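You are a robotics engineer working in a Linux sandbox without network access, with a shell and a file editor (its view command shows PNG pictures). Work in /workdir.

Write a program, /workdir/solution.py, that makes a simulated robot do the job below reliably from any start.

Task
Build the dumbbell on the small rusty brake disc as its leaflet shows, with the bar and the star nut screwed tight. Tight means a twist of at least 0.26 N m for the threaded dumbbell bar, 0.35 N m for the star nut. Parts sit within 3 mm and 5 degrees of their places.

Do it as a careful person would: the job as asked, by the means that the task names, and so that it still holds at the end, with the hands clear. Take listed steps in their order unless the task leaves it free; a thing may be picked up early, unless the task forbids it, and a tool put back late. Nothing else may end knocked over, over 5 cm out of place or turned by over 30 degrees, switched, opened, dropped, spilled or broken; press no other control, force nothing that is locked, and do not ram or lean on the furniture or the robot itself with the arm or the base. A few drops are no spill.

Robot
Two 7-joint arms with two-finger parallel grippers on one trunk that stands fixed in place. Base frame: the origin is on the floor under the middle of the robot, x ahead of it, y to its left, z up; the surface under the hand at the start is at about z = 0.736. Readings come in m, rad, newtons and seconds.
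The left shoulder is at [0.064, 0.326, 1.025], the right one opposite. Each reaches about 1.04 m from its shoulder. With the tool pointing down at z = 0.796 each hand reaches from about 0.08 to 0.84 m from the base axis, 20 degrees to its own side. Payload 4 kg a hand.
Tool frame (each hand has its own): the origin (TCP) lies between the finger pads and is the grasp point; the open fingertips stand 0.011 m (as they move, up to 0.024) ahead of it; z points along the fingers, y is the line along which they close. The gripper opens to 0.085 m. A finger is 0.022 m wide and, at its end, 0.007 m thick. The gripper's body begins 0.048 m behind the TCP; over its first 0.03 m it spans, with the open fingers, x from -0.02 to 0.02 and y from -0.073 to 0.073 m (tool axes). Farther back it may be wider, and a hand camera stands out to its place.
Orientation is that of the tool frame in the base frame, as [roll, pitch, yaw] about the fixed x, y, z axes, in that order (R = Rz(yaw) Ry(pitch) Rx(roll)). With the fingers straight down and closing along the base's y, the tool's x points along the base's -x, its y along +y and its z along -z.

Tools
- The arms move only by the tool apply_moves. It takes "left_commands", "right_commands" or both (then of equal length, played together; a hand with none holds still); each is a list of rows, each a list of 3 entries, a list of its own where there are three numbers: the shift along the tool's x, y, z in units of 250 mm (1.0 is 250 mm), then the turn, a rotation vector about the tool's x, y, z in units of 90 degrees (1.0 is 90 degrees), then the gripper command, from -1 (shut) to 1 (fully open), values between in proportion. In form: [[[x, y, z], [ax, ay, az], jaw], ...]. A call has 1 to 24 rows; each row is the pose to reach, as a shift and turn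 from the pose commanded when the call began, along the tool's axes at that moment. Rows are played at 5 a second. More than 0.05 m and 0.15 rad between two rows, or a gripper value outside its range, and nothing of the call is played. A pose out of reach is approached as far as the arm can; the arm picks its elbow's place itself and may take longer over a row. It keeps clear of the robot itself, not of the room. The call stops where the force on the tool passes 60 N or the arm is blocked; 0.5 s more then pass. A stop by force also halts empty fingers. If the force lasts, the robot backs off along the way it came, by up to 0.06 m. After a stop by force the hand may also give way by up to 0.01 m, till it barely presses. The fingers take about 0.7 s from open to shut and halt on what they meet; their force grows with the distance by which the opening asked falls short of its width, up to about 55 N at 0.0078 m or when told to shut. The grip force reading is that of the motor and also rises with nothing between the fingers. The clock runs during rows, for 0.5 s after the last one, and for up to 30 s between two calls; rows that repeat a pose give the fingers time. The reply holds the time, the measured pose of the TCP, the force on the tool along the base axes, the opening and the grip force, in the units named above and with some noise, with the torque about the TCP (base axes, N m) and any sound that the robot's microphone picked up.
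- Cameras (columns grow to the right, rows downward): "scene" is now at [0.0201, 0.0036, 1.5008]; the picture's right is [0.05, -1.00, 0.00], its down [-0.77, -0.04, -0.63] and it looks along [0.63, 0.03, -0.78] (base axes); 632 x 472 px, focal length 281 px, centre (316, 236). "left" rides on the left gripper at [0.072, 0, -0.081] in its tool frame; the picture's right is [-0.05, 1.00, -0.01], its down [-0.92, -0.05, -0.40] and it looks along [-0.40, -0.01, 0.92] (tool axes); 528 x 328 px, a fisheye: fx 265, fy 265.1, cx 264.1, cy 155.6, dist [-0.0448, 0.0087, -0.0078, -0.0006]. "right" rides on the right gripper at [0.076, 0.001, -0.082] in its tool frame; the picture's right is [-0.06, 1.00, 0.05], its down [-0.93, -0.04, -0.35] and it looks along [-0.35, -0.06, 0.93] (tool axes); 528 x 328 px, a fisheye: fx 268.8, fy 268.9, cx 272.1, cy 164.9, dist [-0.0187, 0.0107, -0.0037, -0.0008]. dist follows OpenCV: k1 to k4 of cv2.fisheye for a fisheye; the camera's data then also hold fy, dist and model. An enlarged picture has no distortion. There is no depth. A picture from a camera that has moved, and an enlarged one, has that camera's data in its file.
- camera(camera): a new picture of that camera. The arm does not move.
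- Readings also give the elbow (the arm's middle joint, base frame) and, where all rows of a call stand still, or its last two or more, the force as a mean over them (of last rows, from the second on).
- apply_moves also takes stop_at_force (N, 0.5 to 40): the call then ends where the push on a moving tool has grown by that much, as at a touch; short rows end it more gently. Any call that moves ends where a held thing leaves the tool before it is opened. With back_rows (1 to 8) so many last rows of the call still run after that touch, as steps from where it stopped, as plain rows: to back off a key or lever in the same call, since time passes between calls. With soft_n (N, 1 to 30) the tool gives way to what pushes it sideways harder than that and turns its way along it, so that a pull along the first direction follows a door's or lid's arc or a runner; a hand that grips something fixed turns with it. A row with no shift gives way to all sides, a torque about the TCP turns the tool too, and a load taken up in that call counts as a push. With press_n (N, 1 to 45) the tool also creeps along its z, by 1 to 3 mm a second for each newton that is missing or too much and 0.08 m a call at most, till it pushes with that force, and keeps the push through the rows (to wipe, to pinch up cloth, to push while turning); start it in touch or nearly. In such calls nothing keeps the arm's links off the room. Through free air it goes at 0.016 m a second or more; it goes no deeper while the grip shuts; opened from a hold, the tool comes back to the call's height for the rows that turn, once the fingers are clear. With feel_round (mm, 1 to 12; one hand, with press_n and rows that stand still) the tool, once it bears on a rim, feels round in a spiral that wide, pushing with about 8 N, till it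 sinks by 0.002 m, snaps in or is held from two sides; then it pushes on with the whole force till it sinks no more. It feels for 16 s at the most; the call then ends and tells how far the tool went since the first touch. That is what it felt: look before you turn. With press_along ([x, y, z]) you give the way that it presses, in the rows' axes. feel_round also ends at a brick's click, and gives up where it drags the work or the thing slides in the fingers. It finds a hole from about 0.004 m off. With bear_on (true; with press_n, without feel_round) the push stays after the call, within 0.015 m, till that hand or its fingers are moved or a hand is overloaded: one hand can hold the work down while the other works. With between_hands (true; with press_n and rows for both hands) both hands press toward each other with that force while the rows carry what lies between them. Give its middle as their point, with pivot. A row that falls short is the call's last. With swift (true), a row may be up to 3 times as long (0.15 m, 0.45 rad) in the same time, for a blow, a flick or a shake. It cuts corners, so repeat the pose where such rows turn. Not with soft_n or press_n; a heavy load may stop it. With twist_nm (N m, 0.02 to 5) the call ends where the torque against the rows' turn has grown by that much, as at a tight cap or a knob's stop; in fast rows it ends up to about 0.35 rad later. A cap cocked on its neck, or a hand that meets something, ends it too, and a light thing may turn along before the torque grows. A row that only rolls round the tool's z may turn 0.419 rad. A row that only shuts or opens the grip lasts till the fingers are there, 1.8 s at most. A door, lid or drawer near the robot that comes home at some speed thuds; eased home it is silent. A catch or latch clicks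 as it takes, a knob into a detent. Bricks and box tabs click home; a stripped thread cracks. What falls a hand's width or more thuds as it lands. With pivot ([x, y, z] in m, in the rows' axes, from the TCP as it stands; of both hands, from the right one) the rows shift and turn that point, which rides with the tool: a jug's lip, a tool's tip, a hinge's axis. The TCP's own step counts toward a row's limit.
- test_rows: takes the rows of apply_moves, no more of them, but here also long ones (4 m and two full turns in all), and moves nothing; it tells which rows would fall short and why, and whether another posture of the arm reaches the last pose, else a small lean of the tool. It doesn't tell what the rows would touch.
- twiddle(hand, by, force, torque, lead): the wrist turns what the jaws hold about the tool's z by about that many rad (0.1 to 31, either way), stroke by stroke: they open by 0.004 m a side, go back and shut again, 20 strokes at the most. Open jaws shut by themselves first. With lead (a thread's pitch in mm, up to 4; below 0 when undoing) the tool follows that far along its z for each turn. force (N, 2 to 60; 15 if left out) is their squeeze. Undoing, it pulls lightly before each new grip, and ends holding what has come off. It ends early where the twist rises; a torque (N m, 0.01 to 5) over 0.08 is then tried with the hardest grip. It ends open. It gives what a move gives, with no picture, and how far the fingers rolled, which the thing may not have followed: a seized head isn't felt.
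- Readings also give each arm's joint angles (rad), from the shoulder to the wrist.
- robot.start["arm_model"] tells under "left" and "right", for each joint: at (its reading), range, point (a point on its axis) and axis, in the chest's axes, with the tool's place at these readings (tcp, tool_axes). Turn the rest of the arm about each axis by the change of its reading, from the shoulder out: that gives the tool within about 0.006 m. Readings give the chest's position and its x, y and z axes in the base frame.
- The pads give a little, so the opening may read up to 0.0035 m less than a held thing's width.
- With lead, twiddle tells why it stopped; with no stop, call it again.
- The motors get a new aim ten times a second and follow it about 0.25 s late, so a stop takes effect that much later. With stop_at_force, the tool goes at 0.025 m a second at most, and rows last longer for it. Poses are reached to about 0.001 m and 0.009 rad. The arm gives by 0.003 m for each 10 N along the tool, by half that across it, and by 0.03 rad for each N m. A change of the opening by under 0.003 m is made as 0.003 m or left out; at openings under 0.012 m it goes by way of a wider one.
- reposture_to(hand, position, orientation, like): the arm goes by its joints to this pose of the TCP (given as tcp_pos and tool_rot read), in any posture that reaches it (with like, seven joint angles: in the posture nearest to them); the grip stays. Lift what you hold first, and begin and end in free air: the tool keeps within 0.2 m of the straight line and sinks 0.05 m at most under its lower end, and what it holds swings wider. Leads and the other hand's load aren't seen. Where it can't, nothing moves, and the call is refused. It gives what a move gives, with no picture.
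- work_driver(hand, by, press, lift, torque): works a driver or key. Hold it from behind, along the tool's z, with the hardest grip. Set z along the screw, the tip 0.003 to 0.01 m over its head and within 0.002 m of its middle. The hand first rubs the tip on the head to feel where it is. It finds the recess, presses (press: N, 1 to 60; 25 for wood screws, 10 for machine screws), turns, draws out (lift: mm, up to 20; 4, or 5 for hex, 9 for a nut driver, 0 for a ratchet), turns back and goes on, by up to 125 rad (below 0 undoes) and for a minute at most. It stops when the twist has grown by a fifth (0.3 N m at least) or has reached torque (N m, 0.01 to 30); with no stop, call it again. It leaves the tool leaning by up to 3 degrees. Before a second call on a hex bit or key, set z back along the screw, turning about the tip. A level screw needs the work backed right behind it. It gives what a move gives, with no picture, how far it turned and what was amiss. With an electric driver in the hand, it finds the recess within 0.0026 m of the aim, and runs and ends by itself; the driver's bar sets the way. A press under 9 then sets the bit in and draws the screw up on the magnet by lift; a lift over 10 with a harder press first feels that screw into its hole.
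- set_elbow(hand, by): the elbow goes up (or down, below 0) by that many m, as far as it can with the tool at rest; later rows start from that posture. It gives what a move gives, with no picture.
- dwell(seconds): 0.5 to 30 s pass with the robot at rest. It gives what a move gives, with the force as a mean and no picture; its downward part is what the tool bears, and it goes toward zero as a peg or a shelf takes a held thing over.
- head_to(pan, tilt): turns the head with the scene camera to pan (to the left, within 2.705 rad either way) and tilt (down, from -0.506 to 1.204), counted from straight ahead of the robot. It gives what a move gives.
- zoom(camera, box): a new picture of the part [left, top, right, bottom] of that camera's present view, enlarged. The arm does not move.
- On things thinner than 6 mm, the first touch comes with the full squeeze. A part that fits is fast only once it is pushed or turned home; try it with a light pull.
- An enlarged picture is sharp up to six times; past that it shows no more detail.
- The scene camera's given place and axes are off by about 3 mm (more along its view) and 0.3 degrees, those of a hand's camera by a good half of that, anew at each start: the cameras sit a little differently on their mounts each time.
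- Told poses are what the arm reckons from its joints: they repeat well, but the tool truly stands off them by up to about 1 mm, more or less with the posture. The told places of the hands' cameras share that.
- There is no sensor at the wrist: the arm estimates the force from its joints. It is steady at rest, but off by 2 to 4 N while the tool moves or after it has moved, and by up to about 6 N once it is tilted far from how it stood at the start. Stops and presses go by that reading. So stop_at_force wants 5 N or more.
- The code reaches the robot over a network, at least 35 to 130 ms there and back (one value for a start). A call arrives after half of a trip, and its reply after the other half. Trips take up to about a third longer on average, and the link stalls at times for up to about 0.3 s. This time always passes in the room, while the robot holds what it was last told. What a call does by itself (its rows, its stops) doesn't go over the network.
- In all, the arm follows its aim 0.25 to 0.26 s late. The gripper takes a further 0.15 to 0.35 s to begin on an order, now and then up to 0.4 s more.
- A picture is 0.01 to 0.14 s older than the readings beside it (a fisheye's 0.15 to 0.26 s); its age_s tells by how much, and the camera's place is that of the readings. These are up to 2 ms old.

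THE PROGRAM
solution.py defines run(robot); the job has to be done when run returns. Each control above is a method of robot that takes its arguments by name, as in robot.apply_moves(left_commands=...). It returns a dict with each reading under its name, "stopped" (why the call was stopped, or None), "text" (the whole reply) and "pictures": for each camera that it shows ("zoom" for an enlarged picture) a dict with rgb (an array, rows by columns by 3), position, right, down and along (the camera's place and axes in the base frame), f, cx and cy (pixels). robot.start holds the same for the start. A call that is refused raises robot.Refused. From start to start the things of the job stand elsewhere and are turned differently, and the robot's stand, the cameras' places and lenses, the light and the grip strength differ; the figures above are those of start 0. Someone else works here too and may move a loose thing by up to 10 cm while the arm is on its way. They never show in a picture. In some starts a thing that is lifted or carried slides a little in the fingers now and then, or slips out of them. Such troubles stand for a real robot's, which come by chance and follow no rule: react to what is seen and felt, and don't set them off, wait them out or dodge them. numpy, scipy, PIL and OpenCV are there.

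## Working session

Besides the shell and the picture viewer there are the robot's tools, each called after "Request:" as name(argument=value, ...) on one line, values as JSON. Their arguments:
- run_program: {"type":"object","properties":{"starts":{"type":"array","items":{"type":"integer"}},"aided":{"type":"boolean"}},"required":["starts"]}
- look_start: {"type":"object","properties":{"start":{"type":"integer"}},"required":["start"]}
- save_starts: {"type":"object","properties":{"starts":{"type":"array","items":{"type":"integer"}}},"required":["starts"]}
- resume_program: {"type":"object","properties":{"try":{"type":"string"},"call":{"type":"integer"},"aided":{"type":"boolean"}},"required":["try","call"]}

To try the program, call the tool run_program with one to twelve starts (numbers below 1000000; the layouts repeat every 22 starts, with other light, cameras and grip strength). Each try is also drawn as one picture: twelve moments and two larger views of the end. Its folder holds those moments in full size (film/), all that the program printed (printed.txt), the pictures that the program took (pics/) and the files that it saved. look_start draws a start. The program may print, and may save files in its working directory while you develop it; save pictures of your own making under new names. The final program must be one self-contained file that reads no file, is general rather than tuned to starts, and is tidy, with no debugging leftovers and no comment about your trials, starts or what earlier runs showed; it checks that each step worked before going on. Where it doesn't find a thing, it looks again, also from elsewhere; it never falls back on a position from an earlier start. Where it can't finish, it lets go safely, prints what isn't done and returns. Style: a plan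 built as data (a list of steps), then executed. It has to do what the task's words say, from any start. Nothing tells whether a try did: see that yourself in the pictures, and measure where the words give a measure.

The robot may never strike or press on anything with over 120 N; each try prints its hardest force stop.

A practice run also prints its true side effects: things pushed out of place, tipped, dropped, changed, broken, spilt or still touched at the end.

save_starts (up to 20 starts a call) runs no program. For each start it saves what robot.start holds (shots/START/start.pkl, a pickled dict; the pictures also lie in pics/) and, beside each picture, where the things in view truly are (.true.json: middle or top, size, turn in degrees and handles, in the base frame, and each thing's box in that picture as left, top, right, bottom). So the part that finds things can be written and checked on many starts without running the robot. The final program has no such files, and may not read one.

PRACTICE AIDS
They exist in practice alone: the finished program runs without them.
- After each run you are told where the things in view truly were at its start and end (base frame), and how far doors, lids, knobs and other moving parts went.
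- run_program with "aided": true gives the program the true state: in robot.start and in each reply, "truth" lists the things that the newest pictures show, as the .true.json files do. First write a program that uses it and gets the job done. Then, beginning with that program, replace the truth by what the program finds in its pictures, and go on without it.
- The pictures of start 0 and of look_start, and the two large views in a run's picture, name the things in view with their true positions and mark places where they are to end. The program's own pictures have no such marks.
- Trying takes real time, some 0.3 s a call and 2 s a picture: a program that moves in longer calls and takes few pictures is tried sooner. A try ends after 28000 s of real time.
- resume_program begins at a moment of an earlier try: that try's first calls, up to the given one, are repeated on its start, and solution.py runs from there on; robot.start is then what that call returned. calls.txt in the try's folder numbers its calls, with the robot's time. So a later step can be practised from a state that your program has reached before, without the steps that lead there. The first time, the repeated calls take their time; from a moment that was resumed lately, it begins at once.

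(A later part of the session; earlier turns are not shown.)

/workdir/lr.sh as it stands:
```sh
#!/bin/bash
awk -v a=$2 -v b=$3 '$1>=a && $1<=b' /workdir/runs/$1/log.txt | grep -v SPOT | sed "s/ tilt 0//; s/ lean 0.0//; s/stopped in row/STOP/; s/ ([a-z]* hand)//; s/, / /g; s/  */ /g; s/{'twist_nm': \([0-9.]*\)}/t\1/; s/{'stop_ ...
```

```bash
cd /workdir && ./lr.sh 021_start7 100 140 200 | awk '/ mv /{for(i=1;i<=NF;i++){if($i=="Mz")m=$(i+1); if($i=="w")w=$(i+1); if($i=="rel")r=$(i+1); if($i=="q7")q=$(i+1); if($i=="F")f=$(i+1)" "$(i+2)" "$(i+3)}; print $1,$3,$5,f,m,w,r,q,(/STOP/?"STOP":"")}' | paste - - | column -t -s$'\t'; ./lr.sh 021_start7 198 216 200 | awk '/ mv /{for(i=1;i<=NF;i++){if($i=="Mz")m=$(i+1); if($i=="w")w=$(i+1); if($i=="rel")r=$(i+1); if($i=="q7")q=$(i+1); if($i=="F")f=$(i+1)" "$(i+2)" "$(i+3)}; print $1,$3,$5,f,m,w,r,q,(/STOP/?"STOP":"")}' | paste - - | column -t -s$'\t'
```

```text
bash: column: command not found
bash: column: command not found
```

```bash
cd /workdir && cat > lw.sh <<'E'
#!/bin/bash
/workdir/lr.sh $1 $2 $3 220 | awk '/ mv /{for(i=1;i<=NF;i++){if($i=="Mz")m=$(i+1); if($i=="w")w=$(i+1); if($i=="rel")r=$(i+1); if($i=="q7")q=$(i+1); if($i=="F")f=$(i+1)" "$(i+2)" "$(i+3)}; print $1,$5,f,m,int(w*1000),r,q,(/STOP/?"STOP":"")}' | paste -d'|' - - -
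E
chmod +x lw.sh; ./lw.sh 021_start7 96 140; ./lw.sh 021_start7 198 216
```

```text
96 2 [-1.6 1.2 0.8] 0.3 0 -79/343/30.0 -1.3 |97 8 [-2.1 3.1 0.1] 0.46 0 -79/343/30.0 -1.3 |98 6 [-1.9 1.0 0.9] 0.69 0 -79/343/30.0 -0.8 
99 4 [-2.2 1.6 0.5] 0.46 0 -79/343/30.0 -0.8 |100 12 [-6.6 7.2 25.1] 0.69 0 -79/343/30.0 -0.7 |101 2 [-0.7 -0.1 -2.2] 0.02 34 -79/343/30.0 0.1 
102 7 [0.3 1.7 -1.6] 0.0 34 -79/343/30.0 -0.2 |103 4 [-1.0 0.5 -1.9] 0.01 34 -79/343/30.0 -0.2 |105 4 [-0.4 0.1 -1.5] 0.07 34 -79/343/30.0 -0.2 
106 2 [-0.9 0.0 0.0] 0.1 34 -79/343/30.0 -0.2 |107 6 [0.1 -0.7 -0.7] -0.17 34 -79/343/30.0 1.6 |108 2 [-1.1 -2.1 -0.9] -0.13 18 -79/343/30.0 1.6 
109 15 [-1.7 0.1 0.2] 0.04 18 -79/103/270.0 -1.8 |110 3 [-0.7 -0.4 0.0] 0.13 18 -79/100/273.0 -1.9 |111 3 [-0.7 -0.7 -0.2] 0.02 18 -79/97/276.0 -1.9 
112 3 [-0.1 -0.4 0.8] -0.02 18 -79/94/279.0 -2.0 |113 3 [-0.6 1.1 2.0] -0.05 18 -79/91/282.0 -2.0 |114 3 [-1.2 0.0 3.2] -0.07 18 -79/88/285.0 -2.1 
115 3 [-1.1 0.9 2.2] -0.13 18 -79/86/287.0 -2.1 |116 3 [-0.4 -0.1 2.2] -0.12 18 -79/83/290.0 -2.1 |117 3 [0.0 0.0 1.5] -0.13 18 -79/80/293.0 -2.2 
118 3 [-3.1 0.1 -0.5] -0.13 18 -79/77/296.0 -2.2 |119 2 [-2.0 -0.2 -1.8] -0.1 34 -79/77/296.0 -2.2 |120 11 [-1.2 0.2 -1.5] -0.05 34 -79/77/296.0 1.2 
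121 2 [-1.0 -1.0 -1.9] 0.03 18 -79/77/296.0 1.2 |122 15 [-1.7 -0.6 -0.7] 0.13 18 -79/197/176.0 -2.3 |123 3 [-2.4 -0.4 -0.7] 0.18 18 -79/194/179.0 -2.3 
124 3 [-3.2 -1.8 -0.9] 0.16 18 -79/192/181.0 -2.4 |125 3 [-2.1 -2.1 -1.4] 0.15 18 -79/189/184.0 -2.4 |126 3 [-2.7 -1.4 -0.2] 0.16 18 -79/186/187.0 -2.4 
127 3 [-1.5 -0.2 -1.8] 0.01 18 -79/183/190.0 -2.5 |128 3 [-2.3 -0.1 -2.1] 0.05 18 -79/180/193.0 -2.5 |129 3 [-2.3 0.5 -1.3] 0.09 18 -79/177/196.0 -2.6 
130 3 [-2.6 0.3 -0.2] 0.16 18 -79/174/199.0 -2.6 |131 3 [0.7 0.2 0.1] 0.13 18 -79/171/202.0 -2.7 |132 3 [1.0 1.1 -1.7] 0.05 18 -79/168/205.0 -2.7 
133 3 [2.1 0.1 -2.3] 0.07 18 -79/166/207.0 -2.8 |134 3 [1.1 1.9 -1.6] 0.07 18 -79/163/210.0 -2.8 |135 3 [2.6 -0.1 -1.4] 0.07 18 -79/160/213.0 -2.9 
136 3 [1.8 0.6 -2.2] -0.02 18 -79/157/216.0 -2.9 |137 3 [1.0 -0.4 -1.4] -0.04 18 -79/154/219.0 -3.0 |138 3 [0.5 -1.3 -2.9] 0.0 18 -79/151/222.0 -3.0 
139 2 [-1.1 -1.2 -3.4] -0.04 34 -79/151/222.0 -3.0 |140 9 [0.3 -0.3 0.1] 0.07 34 -79/151/222.0 -0.4 |
198 6 [-1.5 0.5 -0.9] 0.08 34 -79/143/230.0 1.6 |199 2 [-1.0 0.4 0.1] 0.05 18 -79/143/230.0 1.6 |200 4 [-1.0 -2.1 0.7] -0.12 18 -79/82/291.0 0.9 
201 20 [-2.4 -1.9 -2.8] 0.03 18 -79/72/301.0 0.7 STOP|202 3 [-3.0 -0.3 -1.0] 0.06 18 -79/69/304.0 0.7 |203 3 [-4.1 -1.0 -1.2] 0.06 18 -79/66/307.0 0.6 
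204 3 [-3.0 -1.0 -0.8] 0.11 18 -79/64/309.0 0.6 |205 20 [-3.1 0.3 0.4] 0.02 18 -79/303/70.0 -1.4 |206 7 [-4.6 1.3 -1.5] 0.1 18 -79/263/110.0 -2.0 
207 2 [-1.4 1.0 -1.2] 0.14 34 -79/263/110.0 -2.0 |208 11 [-0.1 -1.2 -1.1] 0.11 34 -79/263/110.0 1.6 |209 2 [-2.8 -2.1 -0.2] 0.23 18 -79/263/110.0 1.6 
210 20 [-3.0 -2.3 0.0] 0.0 18 -79/143/230.0 -0.3 |211 20 [-5.1 2.1 -0.4] -0.12 18 -83/32/345.0 -2.2 STOP|212 3 [-3.2 0.9 -1.6] 0.17 18 -83/30/347.0 -2.2 
213 3 [-5.2 1.3 0.6] 0.7 18 -85/30/349.0 -2.2 |214 3 [-6.9 0.8 -0.6] 0.81 18 -87/29/352.0 -2.3 |215 2 [0.7 1.7 -0.7] -0.03 35 -87/30/351.0 -2.3 
216 6 [-0.5 -0.6 -1.1] -0.06 35 -87/30/351.0 -0.4 ||
```

```bash
cd /workdir && wc src/*.py dev/*.py && cat src/a_data.py
```

```text
   226   1225   9296 src/a_data.py
   393   2521  20444 src/b_vision.py
   349   2308  19083 src/c_plan.py
   152    735   6761 src/d_robot.py
   536   2938  26822 src/e_build.py
    27     95   1545 dev/drop.py
    11     19    625 dev/e1.py
    12     46    846 dev/e10.py
    21     38    913 dev/e2.py
    24     62   1494 dev/e3.py
     8     25    651 dev/e4.py
    20     58   1349 dev/e5.py
    16     46    983 dev/e6.py
    22     86   1993 dev/e7.py
    29    106   2369 dev/e8.py
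    22     71   1359 dev/e9.py
    77    311   5386 dev/hook.py
    77    265   4676 dev/lib0.py
  2022  10955 106595 total
"""Builds the brake disc dumbbell: screws the bar into the rusty disc, stacks the
parts on it in the leaflet's order and tightens the star nut."""
from contextlib import contextmanager
from dataclasses import dataclass, field, replace
from itertools import islice, product

import cv2
import numpy as np
from scipy.ndimage import distance_transform_edt, map_coordinates, maximum_filter, minimum
from scipy.optimize import minimize
from scipy.spatial.transform import Rotation

PLAN = [
    {"do": "find", "part": "rusty disc"},
    {"do": "fit", "part": "bar", "rests_at": 11.5},
    {"do": "screw", "part": "bar", "rests_at": 6, "torque": 0.26},
    {"do": "fit", "part": "sprocket", "rests_at": 23},
    {"do": "fit", "part": "guard", "rests_at": 47},
    {"do": "fit", "part": "grip", "rests_at": 59},
    {"do": "fit", "part": "guard", "rests_at": 164},
    {"do": "fit", "part": "sprocket", "rests_at": 176},
    {"do": "fit", "part": "grey disc", "rests_at": 191},
    {"do": "fit", "part": "washer", "rests_at": 241},
    {"do": "fit", "part": "star nut", "rests_at": 261},
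    {"do": "screw", "part": "star nut", "rests_at": 250, "torque": 0.35},
]
ATTEMPTS = {"find": 4, "fit": 8, "screw": 4}

UP = np.array([0.0, 0.0, 1.0])
SIDE = {"left": 1, "right": -1}
BENCH_GUESS = 0.74
STEEL_ON_WOOD = (-0.5, -0.15, -0.22)


@dataclass(frozen=True)
class Shape:
    """A round part. Lengths, like the plan's heights, are in kit units (about 1 mm,
    measured at each start) and heights count from the part's foot."""
    tubes: tuple           # solid pieces: inner radius, outer radius, bottom, top
    circles: tuple         # sharp edges: radius, height; the first is the reference
    face: tuple = ()       # rings (radius, height) that show the part's colour
    colour: tuple = ()     # log brightness, red/green and green/blue against the rusty disc
    spread: tuple = ()     # how much each of these may differ
    held_by: tuple = ()    # radius at which it is gripped, height of the fingertips
    tilts: tuple = ()      # leans of the tool that suit it, the best first

    @property
    def radius(self):
        return max(t[1] for t in self.tubes)

    @property
    def height(self):
        return max(t[3] for t in self.tubes)


# At this lean the bar passes in front of the gripper's body and camera.
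SLANT = 0.98
ANY_TILT = (0, 0.3, -0.3, 0.6, -0.6, SLANT, -0.8, 1.2)

SHAPES = {
    "rusty disc": Shape(
        tubes=((58, 85, 24, 29.5), (0, 63, 0, 5), (58, 63, 0, 24), (8.4, 17.7, 0, 19)),
        circles=((84.9, 29.5), (58.2, 29), (17.7, 19), (8.4, 17.5)),
        face=((66, 30), (78, 30)), colour=(0, 0, 0), spread=(0.35, 0.13, 0.17)),
    "grey disc": Shape(
        tubes=((0, 85, 0, 5), (0, 61, 0, 30), (10.5, 18, 30, 50)),
        circles=((17.6, 50), (12.4, 50), (10.5, 48), (61, 30), (85, 5)),
        face=((28, 30), (54, 30), (72, 5), (80, 5)), colour=(-0.05, -0.02, -0.03),
        spread=(0.35, 0.1, 0.12), held_by=(18, 34), tilts=(0, 0.4)),
    "bar": Shape(
        tubes=((0, 8, 0, 13), (0, 30, 13, 17), (0, 10, 17, 243), (0, 8, 243, 259), (0, 6, 259, 261)),
        circles=((30, 17), (6, 261), (8, 259)),
        face=((18, 17), (25, 17)), colour=(-0.77, 0.06, 0.03), spread=(0.35, 0.16, 0.2),
        held_by=(10, 85), tilts=(1.2,)),
    "grip": Shape(
        tubes=((10.5, 16.4, 0, 105),), circles=((16, 105), (12, 105), (10.5, 103.5), (16.2, 0.3)),
        face=((7, 12), (7, 55), (7, 100)), colour=(-1.19, 0.02, 0.02), spread=(0.4, 0.2, 0.25),
        held_by=(16.5, 50), tilts=(SLANT,)),
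    "sprocket": Shape(
        tubes=((10.5, 31, 0, 23.5),), circles=((27, 24), (12, 24), (10.5, 22.5)),
        face=((16, 24), (24, 24)), colour=(-0.48, -0.02, -0.04), spread=(0.28, 0.11, 0.14),
        held_by=(30.7, 3), tilts=(SLANT,)),
    "guard": Shape(
        tubes=((10.5, 27, 0, 12),), circles=((26.7, 12), (12, 12), (10.5, 10.5)),
        face=((16, 12), (22, 12)), colour=(0.05, 1.04, 0.12), spread=(0.45, 0.3, 0.4),
        held_by=(27, 1.5), tilts=(SLANT,)),
    "washer": Shape(
        tubes=((10.5, 24, 0, 9),), circles=((23.6, 9), (12, 9), (10.5, 7.5)),
        face=((15, 9), (20, 9)), colour=(0.3, 0.16, 0.7), spread=(0.45, 0.13, 0.2),
        held_by=(24, 1.2), tilts=(0, 0.5, SLANT)),
    "star nut": Shape(
        tubes=((8.4, 17, 0, 20), (17, 29, 2, 18)), circles=((16.5, 20), (10, 20), (8.4, 18.5)),
        face=((12, 20), (15, 20)), colour=(0.15, -0.01, 0), spread=(0.8, 0.1, 0.12),
        held_by=(29, 3), tilts=(0, 0.5, SLANT)),
    "rim": Shape(tubes=((58, 85, 24, 29.5),), circles=((84.9, 29.5), (58.2, 29))),
    "hub": Shape(tubes=((8.4, 17.7, 0, 19),), circles=((17.7, 19), (10, 19), (8.4, 17.5))),
    "bar tip": Shape(tubes=((0, 10, 215, 241.5), (0, 8, 241.5, 259), (0, 6, 259, 261)),
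                     circles=((6.2, 261), (8, 259), (10, 241.5))),
    "flange": Shape(tubes=((0, 30, 13, 17),), circles=(), held_by=(30, 10)),
    "block": Shape(tubes=((0, 57, 0, 30),), circles=()),
}
LEAFLET_HEIGHT = 0.3
BAR_FOOT_IN_BLOCK = 17
HUB_TOP = 19
BAR_TOP = 267
THREAD_PITCH = 2.0
LOBE = np.pi / 3
STROKE = 4 * LOBE
SWING = 0.6
SURE = 0.12                # twist beyond the asked one that outweighs the reading's noise


class Trouble(Exception):
    """A step did not work out."""


@dataclass(eq=False)
class Part:
    kind: str
    foot: np.ndarray       # middle of its lowest face
    unit: float            # metres to a kit unit
    turn: np.ndarray = field(default_factory=lambda: np.eye(3))
    match: float = 0.0     # how well its edges agreed with the picture, 0 to 1
    bar: float = 0.0       # how far the bar reaches up through it
    fallen: bool = False   # whether it lies on its side, leans or rests on another thing

    @property
    def shape(self):
        return SHAPES[self.kind]

    @property
    def middle(self):
        return self.at(self.shape.height / 2)

    def at(self, height):
        return self.foot + self.turn[:, 2] * height * self.unit

    def place(self, points):
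        return self.foot + self.unit * np.asarray(points) @ self.turn.T


# ---------------------------------------------------------------- geometry

def rotation(vector):
    return Rotation.from_rotvec(vector).as_matrix()


def rotation_vector(matrix):
    return Rotation.from_matrix(matrix).as_rotvec()


def leaning(axis):
    """The least rotation that takes the upright to this axis."""
    side = np.cross(UP, axis) + 1e-12
    return rotation(side / np.linalg.norm(side) * np.arctan2(np.linalg.norm(side), axis[2]))


def directions(spacing, lowest, highest):
    """Evenly spread unit vectors whose z lies between the limits."""
    z = np.arange(highest, lowest, -spacing ** 2 / (2 * np.pi))
    angle, out = np.arange(len(z)) * np.pi * (3 - np.sqrt(5)), np.sqrt(1 - z ** 2)
    return np.c_[out * np.cos(angle), out * np.sin(angle), z]


def heading_of(vector):
    return np.arctan2(vector[1], vector[0])


def wrap(angle, period=2 * np.pi):
    return (angle + period / 2) % period - period / 2


def tool(heading, tilt):
    """Fingers leaning from straight down toward heading, with the camera on the upper side."""
    s, c = np.sin(tilt), np.cos(tilt)
    return rotation(heading * UP) @ np.array([[c, 0, s], [0, -1, 0], [s, 0, -c]])


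def ring(radius, height, count):
    angle = np.arange(count) * 2 * np.pi / count
    return np.c_[radius * np.cos(angle), radius * np.sin(angle), np.full(count, float(height))]


def lattice(*axes):
    return np.stack(np.meshgrid(*axes, indexing="ij"), -1)


def fingertip(opening):
    """How far the fingertips stand ahead of the TCP."""
    return np.interp(opening, [0, 0.02, 0.05, 0.07, 0.085], [0.024, 0.0235, 0.020, 0.016, 0.011])


def finger_boxes(opening):
    """Fingers, knuckles and palm as boxes (low corner, high corner) in the tool frame."""
    tip, y = fingertip(opening), opening / 2
    half = [((-0.011, y, tip - 0.008), (0.011, y + 0.007, tip)),
            ((-0.012, y, tip - 0.038), (0.012, y + 0.014, tip - 0.007)),
            ((-0.0195, y, tip - 0.072), (0.0195, y + 0.033, tip - 0.038))]
    mirrored = [((a[0], -b[1], a[2]), (b[0], -a[1], b[2])) for a, b in half]
    return half + mirrored + [((-0.0195, -0.073, -0.105), (0.0195, 0.073, -0.048))]


SHUT_CORNER = np.array([-0.011, 0, 0.024])
WRIST_BOXES = [((-0.038, -0.038, -0.2), (0.038, 0.038, -0.105)),
               ((-0.056, -0.02, -0.126), (-0.03, 0.02, -0.086)),
               ((0.03, -0.02, -0.126), (0.105, 0.02, -0.083)),
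               ((0.03, -0.047, -0.175), (0.08, 0.047, -0.139))]


def hand_points(opening):
    """Points over the surface of the hand, in the tool frame."""
    points = []
    for low, high in finger_boxes(opening) + WRIST_BOXES:
        box = lattice(*[np.linspace(a, b, int((b - a) / 0.012) + 2) for a, b in zip(low, high)])
        points.append(box[((box == low) | (box == high)).any(-1)])
    return np.vstack(points)


def between(start, end, step, turn):
    """Poses along the straight way from start to end, without start itself."""
    shift, spin = end[0] - start[0], rotation_vector(start[1].T @ end[1])
    count = max(1, int(np.ceil(max(np.linalg.norm(shift) / step, np.linalg.norm(spin) / turn))))
    return [(start[0] + shift * i / count, start[1] @ rotation(spin * i / count))
            for i in range(1, count + 1)]
```

```bash
cd /workdir && cat src/b_vision.py
```

```text
# ------------------------------------------------------------------ vision

class View:
    """A picture with its camera; hand is the (place, axes, opening) of a gripper in front of it."""

    def __init__(self, picture, shift=0.0, hand=None):
        self.picture, self.hand = picture, hand
        self.eye = np.asarray(picture["position"], float) + shift
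        self.axes = np.array([picture[k] for k in ("right", "down", "along")], float)
        self.size = np.array(picture["rgb"].shape[1::-1])
        self.known_slopes = {}

    def pixels(self, points):
        c = self.picture
        x, y, z = np.moveaxis((np.asarray(points) - self.eye) @ self.axes.T, -1, 0)
        if c.get("model") == "fisheye":
            off = np.maximum(np.hypot(x, y), 1e-9)
            angle = np.arctan2(off, z)
            gain = angle * np.polyval([*c["dist"][::-1], 1], angle ** 2) / off
        else:
            gain = 1 / np.maximum(z, 1e-6)
        return np.stack([c["cx"] + c["f"] * x * gain, c["cy"] + c.get("fy", c["f"]) * y * gain], -1)

    def pixel_size(self, point):
        return np.linalg.norm(point - self.eye) / self.picture["f"]

    def shows(self, points):
        """Which points lie in the picture and not behind the gripper."""
        uv = self.pixels(points)
        seen = ((uv > 2) & (uv < self.size - 3)).all(-1)
        if self.hand:
            place, axes, opening = self.hand
            eye = (self.eye - place) @ axes
            rays = (points - self.eye) @ axes + 1e-12
            for low, high in finger_boxes(opening):
                a, b = (np.array(low) - 0.001 - eye) / rays, (np.array(high) + 0.001 - eye) / rays
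                enter, leave = np.minimum(a, b).max(-1), np.maximum(a, b).min(-1)
                seen &= ~((enter < leave) & (enter < 1) & (leave > 0))
        return seen

    @staticmethod
    def sample(planes, uv):
        return [map_coordinates(p, [uv[..., 1], uv[..., 0]], order=1) for p in planes]

    def slopes(self, blur):
        """Products of the picture's slopes along its columns and rows."""
        if blur not in self.known_slopes:
            smooth = cv2.GaussianBlur(np.log(self.picture["rgb"].astype("f4") + 12), (0, 0), blur)
            gy, gx = np.gradient(smooth, axis=(0, 1))
            self.known_slopes[blur] = [(a * b).sum(2) * blur ** 2 for a, b in ((gx, gx), (gx, gy), (gy, gy))]
        return self.known_slopes[blur]

    @staticmethod
    def clarity(xx, xy, yy, angle):
        """From 0 to 1, how clearly such slopes make an edge that runs at this angle."""
        u, v = np.cos(angle), np.sin(angle)
        across = np.abs(xx * v * v - 2 * xy * u * v + yy * u * u)
        strength = np.maximum(np.sqrt(across) - 2 * np.sqrt(np.abs(xx + yy - across)), 0)
        return strength / (strength + 0.08)

    def strokes(self, points, tangents):
        """Where the points lie in the picture, and at what angles their tangents run."""
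        uv = self.pixels(points)
        return uv, heading_of(np.moveaxis(self.pixels(points + 1e-4 * tangents) - uv, -1, 0))

    def edge(self, points, tangents, blur):
        """For each point, how clearly an edge runs along its tangent."""
        uv, angle = self.strokes(points, tangents)
        return self.clarity(*self.sample(self.slopes(blur), uv), angle)

    def colours(self):
        """Log brightness, red over green and green over blue of each pixel."""
        smooth = cv2.GaussianBlur(self.picture["rgb"].astype("f4"), (0, 0), 0.8)
        r, g, b = np.moveaxis(np.log(smooth + 6), -1, 0)
        return np.dstack([(r + g) / 2, r - g, g - b])

    def hull(self, points):
        """The pixels that lie among these points."""
        corners = cv2.convexHull(self.pixels(points).round().astype("i4"))
        return cv2.fillConvexPoly(np.zeros(self.size[::-1], "u1"), corners, 1) > 0

    def covered(self, parts, margin):
        """The pixels that these parts take up."""
        mask = np.zeros(self.size[::-1], bool)
        for part in parts:
            for _, radius, bottom, top in part.shape.tubes:
                mask |= self.hull(part.place(np.vstack([ring(radius + margin, z, 24) for z in (bottom, top)])))
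        return mask


def stitch(pictures):
    """Joins enlarged pictures of one camera at rest into a single one."""
    first = pictures[0]
    sizes = [np.array(p["rgb"].shape[1::-1]) for p in pictures]
    centres = [np.array([p["cx"], p["cy"]]) for p in pictures]
    gains = [first["f"] / p["f"] for p in pictures]
    centre = np.max([c * g for c, g in zip(centres, gains)], 0)
    size = (centre + np.max([(s - c) * g for s, c, g in zip(sizes, centres, gains)], 0)).astype(int)
    rgb = np.zeros((size[1], size[0], 3), "u1")
    for picture, own, gain in zip(pictures, centres, gains):
        cv2.warpAffine(picture["rgb"], np.c_[gain * np.eye(2), centre - gain * own], tuple(size.tolist()),
                       dst=rgb, borderMode=cv2.BORDER_TRANSPARENT)
    return dict(first, rgb=rgb, cx=centre[0], cy=centre[1])


def climb(merit, start, step):
    """The nearest peak of merit."""
    simplex = start + np.vstack([np.zeros(len(start)), step * np.eye(len(start))])
    options = {"initial_simplex": simplex, "xatol": step / 30, "fatol": 1e-3}
    return minimize(lambda x: -merit(x), start, method="Nelder-Mead", options=options).x


def line(start, end, count):
    """Points and tangents along the middle of a straight edge."""
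    start, span = np.array(start, float), np.subtract(end, start)
    share = np.linspace(0.12, 0.88, count)[:, None]
    return start + span * share, np.tile(span / np.linalg.norm(span), (count, 1))


def joined(edges):
    return np.vstack([e[0] for e in edges]), np.vstack([e[1] for e in edges])


def camera_error(picture, place, axes):
    """How far a hand's camera sits off its told place (tool axes), from the fully open pads."""
    x, inner, outer, tip, back = 0.0107, 0.04255, 0.0492, 0.0108, -0.0255
    ends = [((x, inner, back), (x, inner, tip)), ((-x, inner, back), (-x, inner, tip)),
            ((x, outer, back), (x, outer, tip)), ((x, inner, tip), (-x, inner, tip)),
            ((x, inner, back), (-x, inner, back)), ((x, inner, back), (x, outer, back)),
            ((x, inner, tip - 0.0016), (x, outer, tip - 0.0016))]
    points, tangents = joined([line(np.multiply(a, (1, s, 1)), np.multiply(b, (1, s, 1)), 10)
                               for a, b in ends for s in (1, -1)])
    view = View(picture)

    def merit(error, blur=0.8):
        return view.edge(place + (points - error[..., None, :]) @ axes.T, tangents @ axes.T, blur).mean(-1)

    trials = lattice(*[np.arange(-n, n + 1) * 0.001 for n in (5, 5, 8)]).reshape(-1, 3)
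    error = climb(merit, trials[merit(trials, 1.8).argmax()], 0.0005)
    return error, merit(error)


def outline(part, view):
    """Points and tangents, in the part's own frame, of the edges that this view can see."""
    eye = (view.eye - part.foot) @ part.turn / part.unit
    edges = []
    for radius, height in part.shape.circles:
        points = ring(radius, height, 40 + int(radius))
        edges.append((points, np.cross(UP, points) / radius))
    for _, radius, bottom, top in part.shape.tubes:
        if top - bottom > 1.4 * radius and np.hypot(*eye[:2]) > 1.2 * radius:
            for sign in (1, -1):
                angle = heading_of(eye) + sign * np.arccos(radius / np.hypot(*eye[:2]))
                x, y = radius * np.cos(angle), radius * np.sin(angle)
                edges.append(line((x, y, bottom), (x, y, top), 4 + int((top - bottom) / 4)))
    points, tangents = joined(edges)
    rays = (eye - points) / np.linalg.norm(eye - points, axis=1, keepdims=True)
    march = points + np.geomspace(1, 260, 50)[:, None, None] * rays
    out, z = np.hypot(march[..., 0], march[..., 1]), march[..., 2]
    seen = view.shows(part.place(points))
    for inner, outer, bottom, top in part.shape.tubes + ((0, 9.5, 0, part.bar),):
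        seen &= ~((out > inner + 1.5) & (out < outer - 0.5) & (z > bottom) & (z < top - 0.3)).any(0)
    return points[seen], tangents[seen]


def fit(view, part, reach, depth=0.0, lean=None):
    """The part where its edges lie in the picture: within reach across its axis, within
    depth along the line of sight and, if lean gives an axis, turned about that."""
    height = part.shape.circles[0][1]
    pixel = view.pixel_size(part.at(height))
    step = max(pixel, reach / 12, 0.0004)
    sight = (part.at(height) - view.eye) / np.linalg.norm(part.at(height) - view.eye)
    ways = np.array([part.turn[:, 0], part.turn[:, 1]] + ([sight] if depth else []))
    limits = np.array([reach, reach, depth][:len(ways)])

    def moved(x):
        turn = rotation(lean * x[-1] * 20) @ part.turn if len(x) > len(ways) else part.turn
        foot = part.at(height) + x[:len(ways)] @ ways - turn[:, 2] * height * part.unit
        return replace(part, foot=foot, turn=turn)

    def refine(x, blur):
        points, tangents = outline(moved(x), view)
        if len(points) < 20:
            return x, 0.0

        def merit(y):
            trial = moved(y)
            doubt = 0.02 * np.sum((y[:len(ways)] / limits) ** 4) + 400 * np.sum(y[len(ways):] ** 2)
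            return view.edge(trial.place(points), tangents @ trial.turn.T, blur).mean() - doubt

        x = climb(merit, x, blur * pixel)
        return x, merit(x)

    points, tangents = outline(part, view)
    if len(points) < 20:
        return replace(part, match=0.0)
    across = np.arange(-reach, reach + step / 2, step)
    trials = lattice(across, across, *([np.linspace(-depth, depth, 7)[1:-1]] if depth else []))
    coarse = round(max(1.0, 0.8 * step / pixel), 1)
    scores = view.edge(part.place(points) + (trials @ ways)[..., None, :], tangents @ part.turn.T, coarse).mean(-1)
    peaks = scores == maximum_filter(scores, 3)
    results = []
    for x in trials[peaks][np.argsort(-scores[peaks])[:3]]:
        if lean is not None:
            x = np.append(x, 0.0)
        if coarse > 1.5:
            x, _ = refine(x, coarse)
        results.append(refine(x, 1.0))
    x, match = max(results, key=lambda r: r[1])
    return replace(moved(x), match=match)


def fit_any_way(views, part, middles):
    """The part in the poses that agree best with the views, however it is turned,
    with its middle near one of the given points."""
    half = part.shape.height / 2 * part.unit
    size, centre = max(half, part.shape.radius * part.unit), middles.mean(0)

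    def posed(middle, axis):
        turn = leaning(axis)
        return replace(part, foot=middle - half * turn[:, 2], turn=turn)

    def blur(view, metres):
        return round(max(1.0, metres / view.pixel_size(centre)), 1)

    def refine(start, metres):
        edges = [(view, *outline(start, view)) for view in views]

        def moved(x):
            return posed(start.middle + x[:3], start.turn @ (x[3], x[4], size))

        def merit(x):
            trial = moved(x)
            trial.turn = start.turn @ leaning(trial.turn[:, 2] @ start.turn)
            clear = [view.edge(trial.place(points), tangents @ trial.turn.T, blur(view, metres))
                     for view, points, tangents in edges]
            return np.mean([c.sum() / max(len(c), 60) for c in clear]) - 0.02 * np.sum((x / 0.008) ** 4)

        x = climb(merit, np.zeros(5), 1.5 * metres)
        return replace(moved(x), match=merit(x))

    axes = directions(0.005 / size, -0.3, 0.35 if part.kind == "bar" else 1.0)
    scores = np.zeros((len(axes), len(middles)), "f4")
    for view in views:
        maps = np.array([view.clarity(*view.slopes(blur(view, 0.002)), a) for a in np.arange(24) * np.pi / 24])
        shifts = (view.pixels(middles) - view.pixels(centre))[:, None]
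        for score, axis in zip(scores, axes):
            trial = posed(centre, axis)
            points, tangents = outline(trial, view)
            uv, angle = view.strokes(trial.place(points[::2]), tangents[::2] @ trial.turn.T)
            u, v = np.clip(uv + shifts, 0, view.size - 1).astype(int).T
            score += maps[(angle[:, None] / np.pi * 24).round().astype(int) % 24, v, u].sum(0) / max(len(u), 30)
    starts = [posed(middles[scores[i].argmax()], axes[i]) for i in np.argsort(-scores.max(1))[:12]]
    poses = [with_lobes(views[0], refine(refine(start, 0.0015), 0.0005)) for start in starts]
    return sorted(poses, key=lambda p: -p.match)


def with_lobes(view, nut):
    """A star nut turned so that its x runs along one of its six lobes; other parts as they are."""
    if nut.kind != "star nut":
        return nut
    sides = [((18, 4.5, 17), (28, 4.5, 17)), ((18, -4.5, 17), (28, -4.5, 17)), ((29, -4, 17), (29, 4, 17))]
    points, tangents = joined([line(a, b, 6) for a, b in sides])
    blur = round(max(1.0, 0.0008 / view.pixel_size(nut.foot)), 1)
    angles = np.radians(np.arange(360))
    turns = (nut.turn @ rotation(angles[:, None] * UP)).transpose(0, 2, 1)
    scores = view.edge(nut.foot + nut.unit * points @ turns, tangents @ turns, blur).mean(-1)
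    return replace(nut, turn=turns[scores.reshape(6, 60).mean(0).argmax()].T)


class Bench:
    """What one wide view shows on the bench top."""
    CELL = 0.004
    XS, YS = np.arange(0.24, 0.96, CELL), np.arange(-0.62, 0.62, CELL)

    def __init__(self, view, height, unit, rusty_disc=None):
        self.view, self.unit, self.colours = view, unit, view.colours()
        self.cells = lattice(self.XS, self.YS, [height])[:, :, 0]
        x, y = self.cells[..., 0], self.cells[..., 1]
        middle = (x > 0.33) & (x < 0.72)
        wood = self.usual(self.cells[middle & (y > -0.35) & (y < 0.3)], np.median(self.colours, axis=(0, 1)))
        neighbour = self.usual(self.cells[middle & (y > 0.48)], wood)
        self.steel = wood + STEEL_ON_WOOD
        if rusty_disc:
            self.steel[1:] = self.usual(rusty_disc.place(ring(72, 30, 90)), self.steel)[1:]
        self.wood, other = (self.likeness(c - (0.1, 0, 0), (0.35, 0.1, 0.12)) for c in (wood, neighbour))
        self.bare = np.maximum(self.wood, other * view.hull(self.cells[(y > 0.28) & (x < 0.8)]))

    def usual(self, points, default):
        """The colour that prevails at these points."""
        uv = self.view.pixels(points[self.view.shows(points)])
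        return np.median(View.sample(np.moveaxis(self.colours, -1, 0), uv), axis=1) if len(uv) > 30 else default

    def likeness(self, colour, spread):
        return np.exp(-0.5 * (((self.colours - colour) / spread) ** 2).sum(-1)).astype("f4")

    def layer(self, image, height=0.0):
        """The image's value at this height over each cell."""
        return View.sample([image.astype("f4")], self.view.pixels(self.cells + UP * height * self.unit))[0]

    def mean_over(self, image, rings, lift):
        """For a part standing at each cell, the image's mean over rings round its axis."""
        total = 0.0
        for radius, height in rings:
            spots = (ring(radius * self.unit / self.CELL, 0, 90)[:, :2]).round().astype(int)
            kernel = np.zeros((2 * np.abs(spots).max() + 1,) * 2, "f4")
            np.add.at(kernel, tuple((spots + len(kernel) // 2).T), 1 / len(spots))
            total = total + cv2.filter2D(self.layer(image, height + lift), -1, kernel,
                                         borderType=cv2.BORDER_CONSTANT)
        return total / len(rings)

    def find(self, kind, count, known, likely=None, barred=()):
        """Up to count upright parts of a kind, the clearest first, besides the known and the barred ones.
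        Outside the likely cells a part must show more clearly, and must be on the wooden bench."""
        shape = SHAPES[kind]
        lift, around = (BAR_FOOT_IN_BLOCK, 70) if kind == "bar" else (0, shape.radius + 16)
        free = ~self.view.covered(known, 2)
        colour = self.mean_over(self.likeness(self.steel + shape.colour, shape.spread) * free, shape.face, lift)
        colour -= 0.5 * self.mean_over(self.bare, shape.face, lift)
        wood, bare, whole = (self.mean_over(a * free, [(around, 8)], 0) for a in (self.wood, self.bare, 1.0))
        ground, weight = (wood, 1.0) if likely is None else (np.where(likely, bare, wood), 0.4 + 0.6 * likely)
        score = colour * np.clip(ground / (whole + 0.05) / 0.45, 0, 1) * weight
        for other in [*known, *barred]:
            apart = np.linalg.norm(self.cells[..., :2] - other.foot[:2], axis=-1)
            score[apart < 0.72 * (other.shape.radius + shape.radius) * self.unit] = 0
        peaks = (score == maximum_filter(score, 11)) & (score > 0.12)
        found = []
        for i in np.argsort(-score[peaks])[:12]:
            guess = Part(kind, self.cells[peaks][i] + UP * lift * self.unit, self.unit)
            part = fit(self.view, guess, 0.024 if max(shape.radius, shape.height) > 50 else 0.009)
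            part.match *= np.sqrt(score[peaks][i])
            same = [p for p in found if np.linalg.norm(part.foot - p.foot) < 1.7 * shape.radius * self.unit]
            if part.match > max([0.1] + [p.match for p in same]):
                found = sorted([p for p in found if p not in same] + [part], key=lambda p: -p.match)
            if sum(p.match > 0.45 for p in found) >= count:
                break
        return found[:count]

    def changes(self, earlier):
        """The pixels that differ from an earlier view of the same camera."""
        change = self.colours - earlier.colours
        change = np.linalg.norm((change - np.median(change, axis=(0, 1))) * (1, 2, 2), axis=-1)
        return cv2.medianBlur(change.astype("f4"), 5) > 0.25

    def patches(self, mask, kind):
        """The inner cells of each thing within the mask that may be a part of this kind, the likeliest first."""
        shape = SHAPES[kind]
        cells = ((self.layer(mask & (self.bare < 0.15)) > 0.5) & (self.cells[..., 0] < 0.9)).astype("u1")
        cells = cv2.morphologyEx(cells, cv2.MORPH_OPEN, np.ones((2, 2), "u1"))
        cells = cv2.morphologyEx(cells, cv2.MORPH_CLOSE, np.ones((7, 7), "u1"))
        things = cv2.connectedComponents(cells)[1]
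        colour = self.layer(self.likeness(self.steel + shape.colour, np.multiply(shape.spread, (2.5, 1.5, 1.5))))
        areas, depth = np.bincount(things.ravel(), (colour * cells).ravel()), distance_transform_edt(cells)
        return [self.cells[(things == i) & (depth > 0.35 * depth[things == i].max())]
                for i in np.argsort(-areas)[:3] if areas[i] > 12]

    def shows(self, part):
        """Whether a part is to be seen at its place, by its edges and its colour."""
        shape = part.shape
        face = self.view.pixels(part.place(np.vstack([ring(r, z, 24) for r, z in shape.face])))
        colour = View.sample([self.likeness(self.steel + shape.colour, shape.spread)], face)[0].mean()
        return fit(self.view, part, 0.003).match * np.sqrt(colour) > 0.16

    def clutter(self, built, loose, before):
        """For each cell, how tall a thing that is no part of the kit could stand there."""
        taken = (self.layer(self.bare) < 0.15) & (self.cells[..., 0] > 0.36)
        taken = np.where(self.layer(self.view.covered(built, 9)) > 0.5, before > 0, taken)
        taken &= self.layer(self.view.covered(loose, 9)) < 0.5
        taken = cv2.morphologyEx(taken.astype("u1"), cv2.MORPH_OPEN, np.ones((3, 3), "u1"))
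        taken = cv2.morphologyEx(taken, cv2.MORPH_CLOSE, np.ones((5, 5), "u1"))
        # Thin spikes do not show, so a thing counts as tall as it is long, outward and in depth.
        count, things = cv2.connectedComponents(taken)
        outward = np.abs(self.cells[..., 1])
        nearest = minimum(outward, things, range(count))[things]
        heights = (np.minimum(0.035 + outward - nearest, 0.17) * taken).astype("f4")
        behind = np.full(len(self.YS), LEAFLET_HEIGHT)
        for i in reversed(range(len(self.XS))):
            behind = np.minimum(behind + self.CELL, LEAFLET_HEIGHT) * taken[i]
            heights[i] = np.maximum(heights[i], behind)
        return heights


def find_rusty_disc(view):
    """The rusty disc and a first measure of the kit's size, or None."""
    found = [part for unit in (0.00091, 0.00097, 0.00103, 0.00109)
             for part in Bench(view, BENCH_GUESS, unit).find("rusty disc", 1, [])]
    if not found:
        return None
    best = max(found, key=lambda p: p.match)
    sizes = [fit(view, replace(best, unit=best.unit * k), 0.005) for k in np.arange(0.96, 1.045, 0.01)]
    return max(sizes, key=lambda p: p.match)
```

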